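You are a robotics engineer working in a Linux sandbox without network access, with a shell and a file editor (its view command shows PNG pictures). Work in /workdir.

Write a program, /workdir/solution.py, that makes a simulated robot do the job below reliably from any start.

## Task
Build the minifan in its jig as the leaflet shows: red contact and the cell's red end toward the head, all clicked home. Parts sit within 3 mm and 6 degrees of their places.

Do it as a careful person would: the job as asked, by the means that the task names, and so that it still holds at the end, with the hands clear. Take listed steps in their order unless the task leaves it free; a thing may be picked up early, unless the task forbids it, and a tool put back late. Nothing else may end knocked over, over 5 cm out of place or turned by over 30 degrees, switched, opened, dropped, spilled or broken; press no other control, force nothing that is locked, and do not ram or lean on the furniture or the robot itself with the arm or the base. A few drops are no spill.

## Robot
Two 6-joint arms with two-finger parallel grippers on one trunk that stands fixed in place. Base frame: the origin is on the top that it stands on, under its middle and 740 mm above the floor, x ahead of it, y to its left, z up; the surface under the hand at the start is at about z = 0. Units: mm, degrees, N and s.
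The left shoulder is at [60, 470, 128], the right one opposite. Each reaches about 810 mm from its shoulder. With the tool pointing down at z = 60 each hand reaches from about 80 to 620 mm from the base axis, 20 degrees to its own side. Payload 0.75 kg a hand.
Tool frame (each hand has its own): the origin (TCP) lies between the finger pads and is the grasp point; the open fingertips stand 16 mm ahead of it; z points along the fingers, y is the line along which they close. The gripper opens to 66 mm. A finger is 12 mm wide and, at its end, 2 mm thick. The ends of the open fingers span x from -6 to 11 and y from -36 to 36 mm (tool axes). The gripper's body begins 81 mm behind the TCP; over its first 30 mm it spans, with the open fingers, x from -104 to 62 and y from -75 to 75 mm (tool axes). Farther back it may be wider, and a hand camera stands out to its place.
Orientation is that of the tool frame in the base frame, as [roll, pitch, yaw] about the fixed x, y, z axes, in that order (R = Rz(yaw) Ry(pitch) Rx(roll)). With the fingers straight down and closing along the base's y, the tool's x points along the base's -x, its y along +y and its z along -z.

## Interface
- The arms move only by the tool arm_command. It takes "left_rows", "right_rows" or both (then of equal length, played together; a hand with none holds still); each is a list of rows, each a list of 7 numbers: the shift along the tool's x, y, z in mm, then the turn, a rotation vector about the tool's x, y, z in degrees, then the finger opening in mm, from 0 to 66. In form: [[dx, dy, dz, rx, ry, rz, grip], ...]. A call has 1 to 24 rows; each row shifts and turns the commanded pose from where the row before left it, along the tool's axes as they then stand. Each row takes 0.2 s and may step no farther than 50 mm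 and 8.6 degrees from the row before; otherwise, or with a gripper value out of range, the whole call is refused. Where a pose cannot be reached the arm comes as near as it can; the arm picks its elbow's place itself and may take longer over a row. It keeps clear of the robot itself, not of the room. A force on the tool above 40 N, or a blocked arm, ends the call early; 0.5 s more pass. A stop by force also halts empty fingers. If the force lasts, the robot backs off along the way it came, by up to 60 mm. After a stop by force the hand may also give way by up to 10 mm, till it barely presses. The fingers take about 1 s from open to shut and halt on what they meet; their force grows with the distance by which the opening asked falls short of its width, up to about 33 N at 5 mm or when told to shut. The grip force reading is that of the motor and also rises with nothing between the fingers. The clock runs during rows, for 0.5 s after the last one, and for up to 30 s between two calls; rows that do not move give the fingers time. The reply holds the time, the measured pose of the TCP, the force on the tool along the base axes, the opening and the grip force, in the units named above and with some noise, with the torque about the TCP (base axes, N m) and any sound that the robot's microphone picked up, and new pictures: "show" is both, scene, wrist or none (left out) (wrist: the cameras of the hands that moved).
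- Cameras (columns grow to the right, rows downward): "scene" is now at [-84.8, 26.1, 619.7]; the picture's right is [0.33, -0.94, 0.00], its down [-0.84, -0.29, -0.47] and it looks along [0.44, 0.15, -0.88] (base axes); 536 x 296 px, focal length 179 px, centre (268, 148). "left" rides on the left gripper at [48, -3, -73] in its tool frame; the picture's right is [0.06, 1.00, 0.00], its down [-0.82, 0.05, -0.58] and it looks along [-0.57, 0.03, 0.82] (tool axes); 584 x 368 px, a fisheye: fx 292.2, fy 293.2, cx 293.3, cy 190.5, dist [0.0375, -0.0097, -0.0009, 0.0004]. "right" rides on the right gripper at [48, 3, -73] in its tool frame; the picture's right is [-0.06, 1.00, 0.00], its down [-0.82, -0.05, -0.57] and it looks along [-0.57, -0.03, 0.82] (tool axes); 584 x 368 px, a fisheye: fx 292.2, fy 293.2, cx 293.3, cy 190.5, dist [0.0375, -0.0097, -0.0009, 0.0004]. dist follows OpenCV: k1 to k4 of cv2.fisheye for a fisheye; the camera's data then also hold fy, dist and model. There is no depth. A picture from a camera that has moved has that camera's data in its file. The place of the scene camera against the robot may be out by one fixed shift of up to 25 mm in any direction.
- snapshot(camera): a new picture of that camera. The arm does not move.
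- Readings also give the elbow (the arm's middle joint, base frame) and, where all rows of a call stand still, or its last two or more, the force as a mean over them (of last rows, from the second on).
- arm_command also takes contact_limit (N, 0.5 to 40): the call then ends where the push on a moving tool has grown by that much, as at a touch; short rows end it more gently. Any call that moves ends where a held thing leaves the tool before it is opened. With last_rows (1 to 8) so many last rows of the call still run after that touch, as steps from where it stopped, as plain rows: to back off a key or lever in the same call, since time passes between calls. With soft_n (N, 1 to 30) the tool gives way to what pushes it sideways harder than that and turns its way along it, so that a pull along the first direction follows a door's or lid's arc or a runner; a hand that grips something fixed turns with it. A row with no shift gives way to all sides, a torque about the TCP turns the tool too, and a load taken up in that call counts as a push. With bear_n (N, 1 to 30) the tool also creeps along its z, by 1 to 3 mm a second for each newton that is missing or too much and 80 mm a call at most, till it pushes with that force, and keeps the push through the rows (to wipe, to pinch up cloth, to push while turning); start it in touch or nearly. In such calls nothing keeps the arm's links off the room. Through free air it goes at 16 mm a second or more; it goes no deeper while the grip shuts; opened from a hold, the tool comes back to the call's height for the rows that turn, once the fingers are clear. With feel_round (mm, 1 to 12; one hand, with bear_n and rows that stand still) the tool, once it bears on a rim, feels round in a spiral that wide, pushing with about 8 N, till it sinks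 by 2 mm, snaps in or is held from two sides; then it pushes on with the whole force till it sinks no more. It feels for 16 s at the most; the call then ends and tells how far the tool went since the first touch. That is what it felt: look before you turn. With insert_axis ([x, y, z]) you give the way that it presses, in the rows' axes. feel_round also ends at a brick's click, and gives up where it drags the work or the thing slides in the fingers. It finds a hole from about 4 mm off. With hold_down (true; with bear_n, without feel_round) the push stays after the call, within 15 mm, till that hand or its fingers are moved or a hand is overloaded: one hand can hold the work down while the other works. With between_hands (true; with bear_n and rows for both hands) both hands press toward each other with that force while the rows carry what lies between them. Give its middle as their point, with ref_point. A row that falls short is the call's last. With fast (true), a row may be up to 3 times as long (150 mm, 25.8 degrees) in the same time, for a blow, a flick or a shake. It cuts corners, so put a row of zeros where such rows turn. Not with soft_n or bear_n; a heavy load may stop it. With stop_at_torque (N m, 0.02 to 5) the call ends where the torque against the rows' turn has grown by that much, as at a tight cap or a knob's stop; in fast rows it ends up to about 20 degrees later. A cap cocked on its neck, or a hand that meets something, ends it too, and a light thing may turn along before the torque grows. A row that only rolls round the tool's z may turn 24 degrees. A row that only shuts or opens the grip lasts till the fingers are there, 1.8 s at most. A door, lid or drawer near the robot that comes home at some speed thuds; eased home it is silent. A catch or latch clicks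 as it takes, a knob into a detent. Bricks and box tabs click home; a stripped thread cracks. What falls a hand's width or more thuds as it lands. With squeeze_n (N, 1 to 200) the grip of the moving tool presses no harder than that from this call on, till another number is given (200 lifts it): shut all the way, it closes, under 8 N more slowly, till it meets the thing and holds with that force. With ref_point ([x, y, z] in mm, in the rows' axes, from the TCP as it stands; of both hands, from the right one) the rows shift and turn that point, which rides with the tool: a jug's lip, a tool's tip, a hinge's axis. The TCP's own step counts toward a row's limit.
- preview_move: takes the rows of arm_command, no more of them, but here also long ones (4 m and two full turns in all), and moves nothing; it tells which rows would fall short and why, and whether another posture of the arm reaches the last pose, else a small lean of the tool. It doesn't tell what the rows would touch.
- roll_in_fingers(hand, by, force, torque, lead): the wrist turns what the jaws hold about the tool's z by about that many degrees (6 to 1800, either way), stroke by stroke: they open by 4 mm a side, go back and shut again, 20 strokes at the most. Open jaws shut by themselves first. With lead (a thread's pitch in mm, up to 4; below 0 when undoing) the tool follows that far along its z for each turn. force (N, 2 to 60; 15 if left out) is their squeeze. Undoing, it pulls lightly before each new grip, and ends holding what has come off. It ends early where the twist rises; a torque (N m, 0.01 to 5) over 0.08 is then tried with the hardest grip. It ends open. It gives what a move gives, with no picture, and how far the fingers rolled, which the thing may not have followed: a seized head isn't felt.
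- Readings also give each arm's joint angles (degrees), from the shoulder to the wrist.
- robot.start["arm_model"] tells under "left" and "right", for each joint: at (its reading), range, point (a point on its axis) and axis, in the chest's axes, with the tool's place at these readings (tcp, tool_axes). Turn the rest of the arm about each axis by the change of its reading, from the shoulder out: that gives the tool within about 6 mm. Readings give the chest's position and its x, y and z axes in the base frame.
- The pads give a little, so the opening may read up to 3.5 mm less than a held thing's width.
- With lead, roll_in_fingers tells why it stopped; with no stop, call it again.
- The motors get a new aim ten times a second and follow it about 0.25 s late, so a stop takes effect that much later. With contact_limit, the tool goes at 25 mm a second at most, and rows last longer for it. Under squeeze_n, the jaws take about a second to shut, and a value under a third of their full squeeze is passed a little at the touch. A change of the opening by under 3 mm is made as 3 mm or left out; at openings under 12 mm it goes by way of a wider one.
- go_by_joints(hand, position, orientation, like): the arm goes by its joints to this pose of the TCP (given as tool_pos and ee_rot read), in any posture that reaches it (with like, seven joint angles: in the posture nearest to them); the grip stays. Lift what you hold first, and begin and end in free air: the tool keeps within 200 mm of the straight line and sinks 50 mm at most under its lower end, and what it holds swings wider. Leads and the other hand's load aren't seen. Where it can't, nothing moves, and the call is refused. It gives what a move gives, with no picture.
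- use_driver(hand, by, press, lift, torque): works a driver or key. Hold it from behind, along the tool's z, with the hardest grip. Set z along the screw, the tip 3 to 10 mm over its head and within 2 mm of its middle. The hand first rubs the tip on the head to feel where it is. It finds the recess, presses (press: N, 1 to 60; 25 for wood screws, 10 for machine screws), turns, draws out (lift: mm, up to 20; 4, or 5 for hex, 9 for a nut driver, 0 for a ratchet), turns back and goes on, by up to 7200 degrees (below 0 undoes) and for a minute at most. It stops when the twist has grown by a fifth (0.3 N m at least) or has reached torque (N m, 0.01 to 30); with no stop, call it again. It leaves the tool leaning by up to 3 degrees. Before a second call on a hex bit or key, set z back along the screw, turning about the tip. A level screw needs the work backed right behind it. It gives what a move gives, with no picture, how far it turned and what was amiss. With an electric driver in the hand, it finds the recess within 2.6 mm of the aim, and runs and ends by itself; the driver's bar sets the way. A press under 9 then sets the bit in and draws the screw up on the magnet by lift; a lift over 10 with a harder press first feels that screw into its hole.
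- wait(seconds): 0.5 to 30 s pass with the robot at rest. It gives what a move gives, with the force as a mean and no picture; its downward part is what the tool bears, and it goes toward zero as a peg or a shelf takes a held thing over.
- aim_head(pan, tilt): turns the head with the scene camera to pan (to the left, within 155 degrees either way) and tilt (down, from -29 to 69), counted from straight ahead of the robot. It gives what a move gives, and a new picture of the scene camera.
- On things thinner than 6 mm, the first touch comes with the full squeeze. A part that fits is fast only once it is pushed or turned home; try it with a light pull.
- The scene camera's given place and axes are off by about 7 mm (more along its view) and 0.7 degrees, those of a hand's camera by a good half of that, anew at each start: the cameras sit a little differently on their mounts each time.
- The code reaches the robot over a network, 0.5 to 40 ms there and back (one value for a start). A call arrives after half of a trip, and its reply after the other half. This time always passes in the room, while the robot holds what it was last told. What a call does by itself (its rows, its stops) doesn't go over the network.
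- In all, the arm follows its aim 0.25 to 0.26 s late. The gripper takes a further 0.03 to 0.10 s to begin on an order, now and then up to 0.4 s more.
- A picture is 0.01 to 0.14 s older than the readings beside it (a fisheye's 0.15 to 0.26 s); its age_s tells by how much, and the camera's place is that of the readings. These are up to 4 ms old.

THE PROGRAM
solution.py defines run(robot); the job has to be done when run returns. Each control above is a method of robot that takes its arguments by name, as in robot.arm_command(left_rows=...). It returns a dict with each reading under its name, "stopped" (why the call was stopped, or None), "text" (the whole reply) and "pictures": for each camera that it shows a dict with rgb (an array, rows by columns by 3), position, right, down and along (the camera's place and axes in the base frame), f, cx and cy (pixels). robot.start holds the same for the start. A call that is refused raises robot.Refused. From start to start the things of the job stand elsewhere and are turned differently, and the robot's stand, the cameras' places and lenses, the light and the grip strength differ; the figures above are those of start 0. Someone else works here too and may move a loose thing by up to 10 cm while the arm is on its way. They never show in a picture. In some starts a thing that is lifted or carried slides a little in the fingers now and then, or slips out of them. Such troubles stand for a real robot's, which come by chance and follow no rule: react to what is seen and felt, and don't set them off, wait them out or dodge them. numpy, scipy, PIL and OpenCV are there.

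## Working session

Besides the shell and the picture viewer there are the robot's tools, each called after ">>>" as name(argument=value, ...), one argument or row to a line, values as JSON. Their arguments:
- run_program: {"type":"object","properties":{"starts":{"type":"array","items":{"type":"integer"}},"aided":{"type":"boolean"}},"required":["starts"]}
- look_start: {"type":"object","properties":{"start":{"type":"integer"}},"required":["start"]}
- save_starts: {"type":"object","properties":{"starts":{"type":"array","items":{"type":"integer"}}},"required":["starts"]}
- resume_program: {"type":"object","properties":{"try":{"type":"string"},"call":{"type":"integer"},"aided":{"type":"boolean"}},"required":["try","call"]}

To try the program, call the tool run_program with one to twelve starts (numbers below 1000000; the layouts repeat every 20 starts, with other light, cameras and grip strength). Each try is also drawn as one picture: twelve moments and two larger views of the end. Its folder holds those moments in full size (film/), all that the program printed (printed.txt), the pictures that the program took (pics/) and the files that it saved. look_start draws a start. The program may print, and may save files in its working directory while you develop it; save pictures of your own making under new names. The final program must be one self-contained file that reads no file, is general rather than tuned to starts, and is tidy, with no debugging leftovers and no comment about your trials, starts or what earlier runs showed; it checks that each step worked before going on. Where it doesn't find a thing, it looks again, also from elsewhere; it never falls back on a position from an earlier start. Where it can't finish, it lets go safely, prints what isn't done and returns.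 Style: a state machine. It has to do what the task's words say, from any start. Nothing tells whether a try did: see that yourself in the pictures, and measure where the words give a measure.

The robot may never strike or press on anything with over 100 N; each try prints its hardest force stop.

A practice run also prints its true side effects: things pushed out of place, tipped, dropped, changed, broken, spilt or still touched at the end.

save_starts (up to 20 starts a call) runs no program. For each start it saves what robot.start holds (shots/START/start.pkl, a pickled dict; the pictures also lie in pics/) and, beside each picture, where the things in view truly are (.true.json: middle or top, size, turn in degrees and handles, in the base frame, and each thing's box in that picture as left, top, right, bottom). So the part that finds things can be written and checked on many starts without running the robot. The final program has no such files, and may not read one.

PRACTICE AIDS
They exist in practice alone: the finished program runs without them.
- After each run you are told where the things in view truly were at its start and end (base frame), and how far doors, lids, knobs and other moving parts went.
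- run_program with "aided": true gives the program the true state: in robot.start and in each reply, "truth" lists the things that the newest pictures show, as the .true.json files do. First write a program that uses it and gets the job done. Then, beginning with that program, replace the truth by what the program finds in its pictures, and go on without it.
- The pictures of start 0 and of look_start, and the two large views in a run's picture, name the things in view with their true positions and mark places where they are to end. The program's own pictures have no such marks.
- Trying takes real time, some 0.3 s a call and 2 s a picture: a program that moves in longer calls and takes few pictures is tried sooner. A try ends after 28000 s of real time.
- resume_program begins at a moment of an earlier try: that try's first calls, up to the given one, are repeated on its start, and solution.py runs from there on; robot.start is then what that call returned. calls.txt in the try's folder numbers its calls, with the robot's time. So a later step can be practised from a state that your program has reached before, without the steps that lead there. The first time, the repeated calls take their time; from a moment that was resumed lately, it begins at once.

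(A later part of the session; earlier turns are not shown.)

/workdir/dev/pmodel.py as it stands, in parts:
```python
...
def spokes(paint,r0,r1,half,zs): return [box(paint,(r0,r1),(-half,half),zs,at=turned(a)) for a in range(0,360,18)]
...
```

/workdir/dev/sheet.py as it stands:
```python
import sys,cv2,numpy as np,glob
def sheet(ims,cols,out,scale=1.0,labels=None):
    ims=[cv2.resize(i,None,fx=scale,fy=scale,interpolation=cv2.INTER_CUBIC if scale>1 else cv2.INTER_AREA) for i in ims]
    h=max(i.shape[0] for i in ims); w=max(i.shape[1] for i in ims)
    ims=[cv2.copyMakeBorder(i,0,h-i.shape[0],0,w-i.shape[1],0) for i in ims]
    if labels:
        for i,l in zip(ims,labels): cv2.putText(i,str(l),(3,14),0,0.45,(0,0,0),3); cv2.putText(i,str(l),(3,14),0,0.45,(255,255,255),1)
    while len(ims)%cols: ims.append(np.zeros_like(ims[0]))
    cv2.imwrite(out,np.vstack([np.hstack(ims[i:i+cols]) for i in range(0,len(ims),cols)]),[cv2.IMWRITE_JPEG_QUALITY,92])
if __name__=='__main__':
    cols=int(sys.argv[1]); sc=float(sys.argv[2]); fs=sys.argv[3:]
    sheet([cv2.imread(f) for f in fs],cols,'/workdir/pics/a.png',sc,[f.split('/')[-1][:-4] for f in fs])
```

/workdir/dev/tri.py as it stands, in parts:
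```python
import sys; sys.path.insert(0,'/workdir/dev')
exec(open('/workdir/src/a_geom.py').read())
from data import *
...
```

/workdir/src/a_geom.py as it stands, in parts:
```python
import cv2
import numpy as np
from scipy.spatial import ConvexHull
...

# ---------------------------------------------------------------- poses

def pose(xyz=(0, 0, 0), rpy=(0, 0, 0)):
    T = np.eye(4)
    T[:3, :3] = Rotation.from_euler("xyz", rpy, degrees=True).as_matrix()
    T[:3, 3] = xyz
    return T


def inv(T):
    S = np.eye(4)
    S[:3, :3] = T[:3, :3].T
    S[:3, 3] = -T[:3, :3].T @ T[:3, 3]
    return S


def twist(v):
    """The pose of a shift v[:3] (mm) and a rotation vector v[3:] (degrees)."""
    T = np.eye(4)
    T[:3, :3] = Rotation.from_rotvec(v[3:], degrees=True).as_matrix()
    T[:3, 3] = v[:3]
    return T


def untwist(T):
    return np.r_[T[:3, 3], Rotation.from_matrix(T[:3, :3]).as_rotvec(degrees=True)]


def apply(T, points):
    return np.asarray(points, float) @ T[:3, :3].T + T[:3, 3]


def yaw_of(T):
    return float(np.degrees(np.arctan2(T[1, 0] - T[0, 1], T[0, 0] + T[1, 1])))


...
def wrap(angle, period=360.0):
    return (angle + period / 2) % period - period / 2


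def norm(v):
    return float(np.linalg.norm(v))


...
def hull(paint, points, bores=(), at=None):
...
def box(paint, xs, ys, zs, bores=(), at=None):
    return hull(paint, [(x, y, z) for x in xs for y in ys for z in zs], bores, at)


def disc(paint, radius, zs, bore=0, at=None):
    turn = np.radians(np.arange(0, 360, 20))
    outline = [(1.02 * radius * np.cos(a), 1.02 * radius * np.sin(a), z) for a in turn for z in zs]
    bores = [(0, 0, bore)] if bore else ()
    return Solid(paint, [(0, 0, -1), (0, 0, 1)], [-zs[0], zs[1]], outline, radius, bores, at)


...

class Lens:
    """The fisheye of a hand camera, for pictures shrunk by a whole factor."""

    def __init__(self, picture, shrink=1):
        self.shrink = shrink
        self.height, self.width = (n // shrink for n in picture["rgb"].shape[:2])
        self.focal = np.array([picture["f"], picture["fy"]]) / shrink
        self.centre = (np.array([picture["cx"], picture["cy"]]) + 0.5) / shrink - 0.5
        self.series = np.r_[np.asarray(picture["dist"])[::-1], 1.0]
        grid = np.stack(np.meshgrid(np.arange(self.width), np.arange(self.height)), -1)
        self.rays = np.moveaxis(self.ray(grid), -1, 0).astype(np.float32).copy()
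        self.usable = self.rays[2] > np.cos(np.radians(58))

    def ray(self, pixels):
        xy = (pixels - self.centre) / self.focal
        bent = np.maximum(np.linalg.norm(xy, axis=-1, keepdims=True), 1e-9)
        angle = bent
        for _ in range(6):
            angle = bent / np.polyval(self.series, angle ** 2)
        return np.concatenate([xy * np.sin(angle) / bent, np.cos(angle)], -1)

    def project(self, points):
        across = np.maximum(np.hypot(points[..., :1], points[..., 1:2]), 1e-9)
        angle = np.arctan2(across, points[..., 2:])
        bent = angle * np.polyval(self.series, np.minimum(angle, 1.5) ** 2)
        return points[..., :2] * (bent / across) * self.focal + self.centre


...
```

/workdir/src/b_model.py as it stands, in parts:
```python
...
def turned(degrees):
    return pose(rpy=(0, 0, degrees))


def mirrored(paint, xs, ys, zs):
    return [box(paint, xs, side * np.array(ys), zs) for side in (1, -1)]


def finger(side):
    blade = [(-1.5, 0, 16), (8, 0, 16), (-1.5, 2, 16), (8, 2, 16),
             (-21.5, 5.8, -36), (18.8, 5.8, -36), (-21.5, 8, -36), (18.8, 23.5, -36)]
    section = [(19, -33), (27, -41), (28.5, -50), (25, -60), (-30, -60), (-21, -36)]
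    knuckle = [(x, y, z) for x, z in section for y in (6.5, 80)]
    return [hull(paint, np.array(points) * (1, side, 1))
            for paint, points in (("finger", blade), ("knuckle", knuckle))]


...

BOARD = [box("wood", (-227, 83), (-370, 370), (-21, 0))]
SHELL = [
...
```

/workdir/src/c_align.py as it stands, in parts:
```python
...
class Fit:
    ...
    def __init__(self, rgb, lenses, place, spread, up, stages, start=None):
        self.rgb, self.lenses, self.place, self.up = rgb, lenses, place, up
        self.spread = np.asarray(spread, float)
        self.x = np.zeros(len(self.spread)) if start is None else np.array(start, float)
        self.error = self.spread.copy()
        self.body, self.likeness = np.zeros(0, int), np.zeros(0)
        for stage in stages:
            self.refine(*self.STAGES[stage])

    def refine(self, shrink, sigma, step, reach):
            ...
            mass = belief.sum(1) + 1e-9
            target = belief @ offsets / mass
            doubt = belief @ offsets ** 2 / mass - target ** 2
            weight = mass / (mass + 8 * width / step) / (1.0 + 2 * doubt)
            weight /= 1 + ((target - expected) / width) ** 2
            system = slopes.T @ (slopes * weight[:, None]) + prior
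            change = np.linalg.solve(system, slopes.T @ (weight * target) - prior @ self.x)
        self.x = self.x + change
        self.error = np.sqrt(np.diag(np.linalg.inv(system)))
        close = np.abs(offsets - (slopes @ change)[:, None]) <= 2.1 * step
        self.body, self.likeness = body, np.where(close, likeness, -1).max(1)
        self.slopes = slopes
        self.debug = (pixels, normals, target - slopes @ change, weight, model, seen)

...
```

View /workdir/pics/a.png

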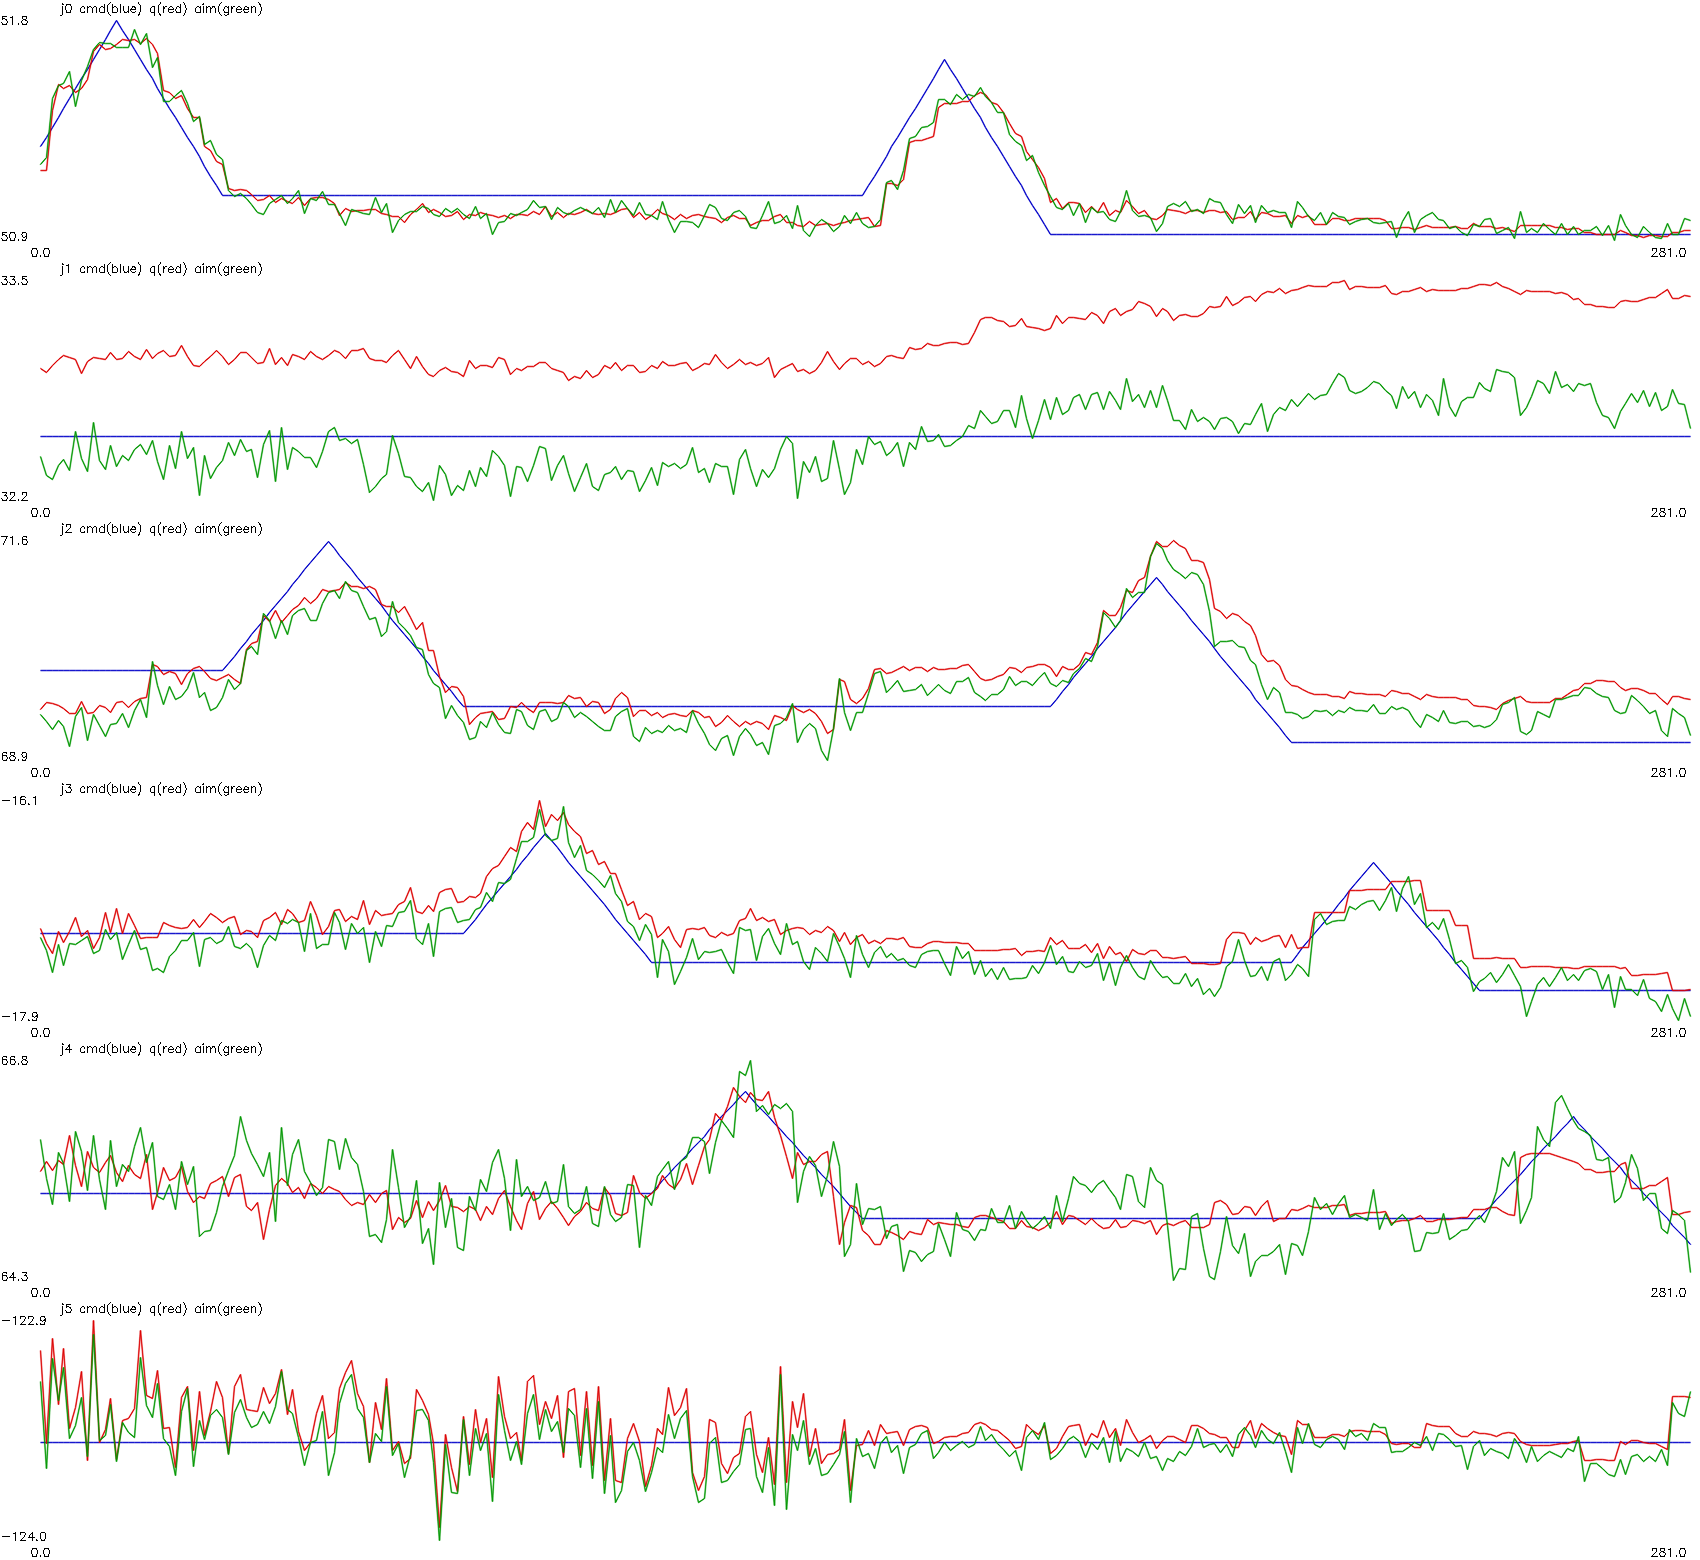

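```bash
cd /workdir
python3 - <<'EOF'
s=open('src/b_model.py').read()
a=s.index('BOARD = [')
s=s[:a]+'''BOARD_X, BOARD_Y, BOARD_TOP = (-226.7, 83), (-370, 370), 21
FLOOR = 2.6

BOARD = [
    box("wood", BOARD_X, BOARD_Y, (-BOARD_TOP, 0)),
    *[box("block", (52.7, 65.9), (-11.1, 11.1), (0, 6.9), at=turned(angle))
      for angle in (0, 62.4, -62.4, 135, -135)],
    *mirrored("block", (-76.1, -56.8), (20.1, 58.9), (0, 6.9)),
    *mirrored("block", (-172, -139.9), (20.1, 34), (0, 6.9)),
    *holder(-117, -125), *holder(-117, -205),
    *[box("block", (-27.9, 23.9), (y - 2.8, y + 2.8), (0, 4.8)) for y in (-315.3, -294.7)],
]
SHELL = [
    disc("teal", 52.1, (0, 16), 49.6),
    disc("gap", 50, (0, 0.1)),
    disc("teal floor", 19.8, (0, FLOOR)),
    disc("teal", 14.6, (0, 6.8), 12.2),
    disc("teal floor", 35.9, (0, FLOOR), 33.9),
    *spokes("teal floor", 1.3, (0, FLOOR)),
    box("teal floor", (-177.4, -47), (-20, 20), (0, FLOOR), [(0, 0, 51)]),
    *mirrored("teal", (-177.4, -47.5), (17.9, 20.1), (0, 9.5)),
    *mirrored("teal", (-177.4, -175.7), (4.7, 19), (0, 9.5)),
    *slot(-159.45, 1), *slot(-89.7, -1),
    disc("teal", 2, (0, 11.8), at=pose((-169.7, 0, 0))),
    *[disc(paint, radius, (0, height), at=pose((-60.5, y, 0))) for y in (9.5, -9.5)
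      for paint, radius, height in (("teal", 1.7, 9.6), ("teal floor", 3.2, 5.1))],
    box("teal floor", (-80, -77), (-8, 8), (0, 5.1)),
    box("red", (-106.3, -103.5), (-6.3, 6.3), (0, FLOOR + 0.1)),
    box("red", (-111.2, -98.6), (-1.4, 1.4), (0, FLOOR + 0.1)),
    box("black", (-147.3, -144.5), (-6.3, 6.3), (0, FLOOR + 0.1)),
]
BLADE = [(x, side * y, z) for x, y in ((10, 4.3), (25, 9.5), (36, 11.5), (41.5, 8.5), (44, 0.5))
         for side in (1, -1) for z in (-0.6, 0.6)]
LYING = pose((0, 0, 9.1), (0, 90, 0))


@dataclass(eq=False)
class Part:
    """A part of the kit: how it looks, where it belongs and how it is handled."""

    name: str
    solids: list
    colour: str        # the paint that it is found by
    period: float      # the turn after which it looks the same, 0 if it is round
    seat: tuple        # its place in the finished fan
    mouth: float       # how far above its seat it first meets the fan
    grip: tuple        # where the middle of the fingertips goes
    width: float       # its width between the fingers
    top: tuple         # where it is pressed
    any_side: bool = False    # whether the fingers may close along any line, not only along y


KIT = [
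    Part("motor",
         [disc("steel", 12, (0, 12.3)), disc("brass", 3.7, (1, 16.3)), disc("brass", 2.4, (1, 24.5))],
         "brass", 0, (0, 0, FLOOR), 4.2, (0, 0, 7.5), 24, (0, 0, 24.5), True),
    Part("motor clamp",
         [disc("grey", 17.3, (0, 15.3), 4.8), disc("hole", 9, (0, 1))],
         "grey", 0, (0, 0, FLOOR), 4.2, (0, 0, 6), 34.6, (0, 10, 15.3), True),
    Part("rotor",
         [disc("yellow", 12.6, (0, 14.6)),
          *[hull("yellow", BLADE, at=turned(angle) @ pose((0, 0, 4.5), (20, 0, 0)))
            for angle in range(-90, 270, 72)]],
         "yellow", 72, (0, 0, 19.5), 7.6, (0, 0, 9.5), 25.2, (0, 0, 14.6), True),
    Part("grille",
         [disc("white", 52.1, (3.9, 27.5), 49.5), disc("lip", 49.3, (0, 3.9), 47.3),
          disc("white", 19.2, (25.2, 27.5)), disc("white", 36, (25.2, 27.5), 33.8),
          disc("white", 12.9, (25.2, 36.7)), *spokes("white", 1.4, (25.2, 27.5))],
         "white", 18, (0, 0, 12.1), 3.9, (0, 0, 31), 25.8, (0, 0, 36.7), True),
    Part("centre cap",
         [disc("teal", 15.7, (0, 11.2))],
         "teal", 0, (0, 0, 39.6), 9.2, (0, 0, 4.5), 31.4, (0, 0, 11.2), True),
    Part("circuit board",
         [box("green", (-11.8, 11.8), (-14, 14), (0, 2.1), [(7.5, 9.4, 2.1), (7.5, -9.4, 2.1)]),
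          box("switch", (-6, 6), (-6, 6), (1, 10.1)), disc("black", 2.4, (1, 14.6)),
          box("steel", (-11.8, -8), (-3.6, 3.6), (1, 4.4))],
         "green", 360, (-68, 0, 5.1), 4.5, (0, 0, 5.5), 12, (0, 0, 14.6)),
    Part("button",
         [disc("orange", 6.5, (0, 11.5))],
         "orange", 0, (-68, 0, 15.5), 4.2, (0, 0, 5), 13, (0, 0, 11.5), True),
    Part("switch cover",
         [box("white", (-15.2, 15.2), (-20, 20), (4.3, 19.9)), disc("hole", 7.1, (5, 20)),
          box("lip", (-13.2, 13.2), (-17.7, 17.7), (0, 5))],
         "white", 180, (-68, 0, 5.2), 4.6, (0, 0, 10), 40, (0, 13, 19.9)),
    Part("red contact", contact("red"),
         "red", 180, (-89.7, 0, FLOOR), 6.8, (0, 0, 11), 25.6, (0, 0, 16.9)),
    Part("black contact", contact("black"),
         "black", 180, (-159.45, 0, FLOOR), 6.8, (0, 0, 11), 25.6, (0, 0, 16.9)),
    Part("cell",
         [disc("blue", 9.1, (-32.4, 21.3), at=LYING), disc("red", 9.1, (21.3, 32.4), at=LYING),
          disc("tin", 7, (-32.5, 0), at=LYING)],
         "blue", 360, (-124.55, 0, FLOOR), 16.9, (0, 0, 8.5), 18.2, (0, 0, 18.2)),
    Part("strap eye",
         [box("orange", (4.6, 15.4), (-7.1, 7.1), (0, 13.1), [(10, 0, 2.2)]),
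          disc("orange", 8.2, (1.1, 6.7), 4.1, at=pose((-7.5, 0, 0))),
          box("orange", (-1.5, 5.6), (-4.2, 4.2), (1.1, 6.7))],
         "orange", 360, (-179.7, 0, FLOOR), 9.2, (10, 0, 9.5), 14.2, (10, 0, 13.1)),
    Part("battery lid",
         [box("white", (-47.1, 47.1), (-20, 20), (4.4, 20.1)),
          box("lip", (-45.1, 45.1), (-17.7, 17.7), (0, 5))],
         "white", 180, (-130.5, 0, 5.1), 15.6, (0, 0, 10), 40, (0, 0, 20.1)),
]
'''
s=s.replace('''def finger(side):''','''def spokes(paint, half_width, zs):
    return [box(paint, (18, 50), (-half_width, half_width), zs, at=turned(angle))
            for angle in range(0, 360, 18)]


def holder(x, y):
    """The slotted block that a contact stands in."""
    sides = [((s * 2.6, s * 7.4), (-18.4, 18.4)) for s in (1, -1)]
    ends = [((-7.4, 7.4), (s * 14, s * 18.4)) for s in (1, -1)]
    return [box("block", xs, ys, (0, 5.8), at=pose((x, y, 0))) for xs, ys in sides + ends]


def slot(x, way):
    """The walls round a contact's slot; way points toward the cell."""
    def span(*offsets):
        return [x + way * offset for offset in offsets]
    return [box("teal", span(-4.7, -2.2), (-19, 19), (0, 9.4)),
            *mirrored("teal", span(-4.7, 7.3), (13.2, 19), (0, 9.4)),
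            *mirrored("teal", span(2.2, 7.3), (9.3, 19), (0, 9.4)),
            *mirrored("hole", span(-2.2, 2.2), (9.3, 13.2), (0, FLOOR + 0.1))]


def contact(paint):
    return [box(paint, (-1.8, 1.8), (-12.8, 12.8), (0, 16.9)),
            box("tin", (-2, 2), (-5.1, 5.1), (3, 14.5))]


def finger(side):''')
s=s.replace('''    "grey":''','''    "lip": ((75, 62, 45), (75, 62, 45)),
    "grey":''')
open('src/b_model.py','w').write(s)
s=open('src/a_geom.py').read()
s=s.replace("import cv2\n","from dataclasses import dataclass\n\nimport cv2\n",1)
open('src/a_geom.py','w').write(s)
EOF
cat > src/d_arm.py <<'EOF'


# ---------------------------------------------------------------- the arms

class Chain:
    """The kinematics of one arm in the base frame, as its motors read them."""

    JOINTS = [0, 1, 3, 4, 5, 6]

    def __init__(self, model, chest):
        self.rest = np.array(model["at"])[self.JOINTS]
        self.limits = np.array(model["range"])[self.JOINTS]
        self.points = np.array(model["point"])[self.JOINTS] + chest
        axes = np.array(model["axis"])[self.JOINTS]
        self.axes = axes / np.linalg.norm(axes, axis=1, keepdims=True)
        self.tool = pose(np.array(model["tcp"]) + chest)
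        self.tool[:3, :3] = Rotation.from_matrix(np.array(model["tool_axes"]).T).as_matrix()

    def forward(self, q):
        """The tool's pose, and its shift and turn (base axes) for a degree of each joint."""
        turns = Rotation.from_rotvec(self.axes * (q - self.rest)[:, None], degrees=True).as_matrix()
        T, axes, points = np.eye(4), np.zeros((6, 3)), np.zeros((6, 3))
        for k, turn in enumerate(turns):
            axes[k], points[k] = T[:3, :3] @ self.axes[k], apply(T, self.points[k])
            T[:3, :3] = T[:3, :3] @ turn
            T[:3, 3] = points[k] - T[:3, :3] @ self.points[k]
        T = T @ self.tool
        return T, np.c_[np.radians(np.cross(axes, T[:3, 3] - points)), axes].T

    def solve(self, goal, q):
        """The joints near q that come closest to a pose, and by how much they miss it."""
        for _ in range(40):
            T, jacobian = self.forward(q)
            miss = difference(goal, T)
            if norm(miss) < 1e-3:
                break
            step = np.linalg.solve(jacobian.T @ jacobian + 1e-3 * np.eye(6), jacobian.T @ miss)
            q = q + step / max(1, np.abs(step).max() / 20)
            q[:5] = np.clip(q[:5], *self.limits[:5].T)
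        return q, norm(miss)


class Calibration:
    """Where a hand truly is in the jig's frame, learnt from its pictures by a Kalman filter.

    The state holds the error of the jig's pose, the joints' zero errors, the error of the
    hand's mount and a small local error that is forgotten as the hand moves on.
    """

    SPREAD = np.r_[30, 30, 4, 0.5, 0.5, 4, 1, 1.5, 1.5, 3, 3, 3,
                   1.5, 1.5, 1.5, 0.5, 0.5, 0.5, 0.3, 0.3, 0.3, 0.15, 0.15, 0.15]

    def __init__(self, chain, jig):
        self.chain, self.jig = chain, jig
        self.state, self.cover = np.zeros(24), np.diag(self.SPREAD ** 2)

    def frames(self, state):
        return twist(state[:6]) @ inv(self.jig), twist(state[12:18]) @ twist(state[18:])

    def hand(self, q, state=None):
        state = self.state if state is None else state
        base, mount = self.frames(state)
        return base @ self.chain.forward(q + state[6:12])[0] @ mount

    def joints(self, hand, q):
        base, mount = self.frames(self.state)
        q, miss = self.chain.solve(inv(base) @ hand @ inv(mount), q + self.state[6:12])
        return q - self.state[6:12], miss

    def forget(self, distance):
        kept = np.ones(24)
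        kept[18:] = np.exp(-distance / 40)
        self.state = self.state * kept
        self.cover = self.cover * np.outer(kept, kept) + np.diag((1 - kept ** 2) * self.SPREAD ** 2)

    def doubt(self, q):
        """A root of the covariance of the hand's pose, and the state's gain for it."""
        back = inv(self.hand(q))
        slopes = np.stack([untwist(back @ self.hand(q, self.state + d))
                           for d in 0.01 * np.eye(24)], 1) / 0.01
        root = np.linalg.cholesky(slopes @ self.cover @ slopes.T)
        return root, self.cover @ slopes.T @ np.linalg.inv(root).T

    def learn(self, gain, found, cover):
        self.state = self.state + gain @ found
        self.cover = self.cover - gain @ (np.eye(6) - cover) @ gain.T


class Arm:
    """One arm, moved in the jig's frame with its joints' sag and friction made up for."""

    STIFFNESS = np.radians([600, 320, 380, 70, 75, 30])       # N m a degree
    FRICTION = np.array([0.1, 0.8, 0.3, 0.1, 0.2, 0.1])       # degrees of lag, at first guess
    SCATTER = np.array([0.05, 0.2, 0.2, 0.15, 0.2, 0.2])      # how that lag varies between moves
    DEAD = np.array([0.02, 0.08, 0.06, 0.06, 0.06, 0.15])     # moves that are not worth making

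    def __init__(self, robot, side):
        start = robot.start
        self.robot, self.side = robot, side
        self.sign = 1 if side == "left" else -1
        self.chain = Chain(start["arm_model"][side], np.array(start["chest position"]))
        self.calibration = Calibration(self.chain, pose((0, 0, BOARD_TOP)))
        self.q = np.array(start[side + "_joint angles"])[Chain.JOINTS]
        self.read(start)
        self.command, self.opening = self.tool, 66.0
        self.way = np.zeros(6)
        self.lag = np.c_[np.zeros(6), self.FRICTION]
        self.lag_cover = np.array([np.diag([f + 0.2, 0.4 * f]) ** 2 for f in self.FRICTION])
        picture = start["pictures"][side]
        self.lenses = {shrink: Lens(picture, shrink) for shrink in (1, 2)}
        self.camera = inv(self.tool) @ camera_pose(picture)
        self.clicks = 0

    @property
    def hand(self):
        return self.calibration.hand(self.q)

    def read(self, reply):
        self.tool = pose(reply[self.side + "_tool_pos"], reply[self.side + "_ee_rot"])
        self.q = self.chain.solve(self.tool, self.q)[0]
        self.force = np.array(reply[self.side + "_force"])
        self.gap = reply[self.side + "_finger_gap"]

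    def send(self, rows, **options):
        before = self.tool
        reply = self.robot.arm_command(**{self.side + "_rows": rows}, **options)
        self.read(reply)
        self.calibration.forget(norm(untwist(inv(before) @ self.tool) * (1, 1, 1, 2, 2, 2)))
        self.clicks += "click" in reply["text"]
        if reply["stopped"] or "out of reach" in reply["text"]:
            self.command = self.tool
            raise Stopped(reply["stopped"] or "out of reach")
        return reply

    def play(self, poses, still=0, **options):
        """Commands the tool through poses in the base frame, then lets it rest for some rows."""
        steps = []
        for goal in poses:
            count = int(max(np.linalg.norm(untwist(inv(self.command) @ goal).reshape(2, 3), axis=1)
                            / (45, 8))) + 1
            for left in range(count, 0, -1):
                steps.append(untwist(inv(self.command) @ goal) / left)
                self.command = self.command @ twist(steps[-1])
        rows = [[*map(float, step), self.opening] for step in steps + [np.zeros(6)] * still]
        for first in range(0, len(rows), 24):
            reply = self.send(rows[first:first + 24], **options)
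        return reply

    def picture(self):
        return self.play([], 1, show="wrist")["pictures"][self.side]["rgb"]

    def open(self, opening):
        self.opening = float(opening)
        self.play([], 2)

    def aim(self, q, push=0.0):
        """The command that brings the joints to q and has them push down with a force."""
        load = self.chain.forward(q)[1][2] * -push / np.radians(1000) / self.STIFFNESS
        need = q + load - self.q
        self.way = np.where(np.abs(need) > self.DEAD, np.sign(need), self.way)
        return self.chain.forward(q + load + self.lag[:, 0] + self.way * self.lag[:, 1])[0]

    def learn_lag(self, q, moved):
        for k, cover in enumerate(self.lag_cover):
            cover[0, 0] += (0.5 * self.SCATTER[k]) ** 2 + (self.FRICTION[k] * min(moved, 300) / 600) ** 2
            slope = np.array([1, self.way[k]])
            gain = cover @ slope / (slope @ cover @ slope + self.SCATTER[k] ** 2)
            self.lag[k] += gain * np.clip(q[k] - self.q[k], -2, 2)
            cover -= np.outer(gain, slope @ cover)
        self.lag[:, 1] = np.clip(self.lag[:, 1], 0.3 * self.FRICTION, 2 * self.FRICTION)

    def posture(self, hand):
        """The joints for a pose of the hand, with its roll in range, or None."""
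        seed = np.array([30, 20, 80, 0, 70, 0.0])
        turn = yaw_of(hand @ inv(self.calibration.hand(seed)))
        seed[5] = turn * np.sign(self.chain.axes[5, 2])
        q, miss = self.calibration.joints(hand, seed)
        q[5] = wrap(q[5])
        return q if miss < 0.1 else None

    def move(self, goal, speed=150):
        """Takes the hand straight to a pose through free air, at a speed in mm a second."""
        start, first = self.hand, self.q
        last = self.posture(goal)
        if last is None:
            raise Stopped("out of reach")
        distance = norm(goal[:3, 3] - start[:3, 3])
        count = int(max(distance / speed / 0.2, np.abs(last - first)[3:].max() / 7)) + 1
        poses = []
        for share in np.linspace(0, 1, count + 1)[1:]:
            q = first + share * (last - first)
            between = self.calibration.hand(q)
            between[:3, 3] = start[:3, 3] + share * (goal[:3, 3] - start[:3, 3])
            poses.append(self.aim(self.calibration.joints(between, q)[0]))
        self.play(poses)
        self.learn_lag(last, distance)

    def nudge(self, goal, pivot, weights, push=0.0):
        """One small correction toward a pose; the stiffest joints are asked the least."""
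        hand = self.hand @ pose(pivot)
        jacobian = np.stack([difference(self.calibration.hand(self.q + d) @ pose(pivot), hand)
                             for d in 0.01 * np.eye(6)], 1) / 0.01 * weights[:, None]
        miss = difference(goal @ pose(pivot), hand) * weights
        effort = np.diag([2, 3, 2, 0.7, 0.7, 0.3]) ** 2
        q = self.q + np.linalg.solve(jacobian.T @ jacobian + effort, jacobian.T @ miss)
        self.play([self.aim(q, push)])
        return q

    def settle(self, goal, pivot, across, height, tries=10):
        """Corrects the hand until a point that it carries is within limits of where it belongs."""
        limits = np.array([across, across, height, 1.0, 1.0, 1.0])
        for _ in range(tries):
            miss = difference(goal @ pose(pivot), self.hand @ pose(pivot)) / limits
            if max(norm(miss[:2]), *np.abs(miss[2:])) < 1:
                return True
            self.learn_lag(self.nudge(goal, pivot, 3 / limits), 0)
        return False
EOF
python3 - <<'EOF'
s=open('/workdir/src/a_geom.py').read()
s=s.replace('''def apply(T, points):''','''def difference(goal, T):
    """The shift and turn from T to goal, along the axes that both are given in."""
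    turn = Rotation.from_matrix(goal[:3, :3] @ T[:3, :3].T)
    return np.r_[goal[:3, 3] - T[:3, 3], turn.as_rotvec(degrees=True)]


def apply(T, points):''')
s=s.replace('''class Lens:''','''def camera_pose(picture):
    T = pose(picture["position"])
    axes = np.c_[picture["right"], picture["down"], picture["along"]]
    T[:3, :3] = Rotation.from_matrix(axes).as_matrix()
    return T


class Lens:''')
s=s.replace('''# ---------------------------------------------------------------- poses
''','''class Stopped(Exception):
    """A move ended early or could not be made."""


# ---------------------------------------------------------------- poses
''')
open('/workdir/src/a_geom.py','w').write(s)
s=open('/workdir/src/c_align.py').read()
s=s.replace("        self.error = self.spread.copy()\n","        self.cover = np.diag(self.spread ** 2)\n")
s=s.replace("        self.error = np.sqrt(np.diag(np.linalg.inv(system)))\n","        self.cover = np.linalg.inv(prior + (system - prior) / 4)\n")
open('/workdir/src/c_align.py','w').write(s)
EOF
cd dev; python3 - <<'EOF'
import glob,pickle,numpy as np
from sheet import sheet
ims=[];lab=[]
for k in (0,1,3,4,5,6,7,11):
    s=pickle.load(open(f'../shots/{k}/start.pkl','rb'))
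    for side in ('left','right'): ims.append(s['pictures'][side]['rgb'][:,:,::-1].copy()); lab.append(f'{k} {side} {s[side+"_tool_pos"]}')
sheet(ims,4,'../pics/a.png',.8,lab)
EOF
```

```text
(no output)
```

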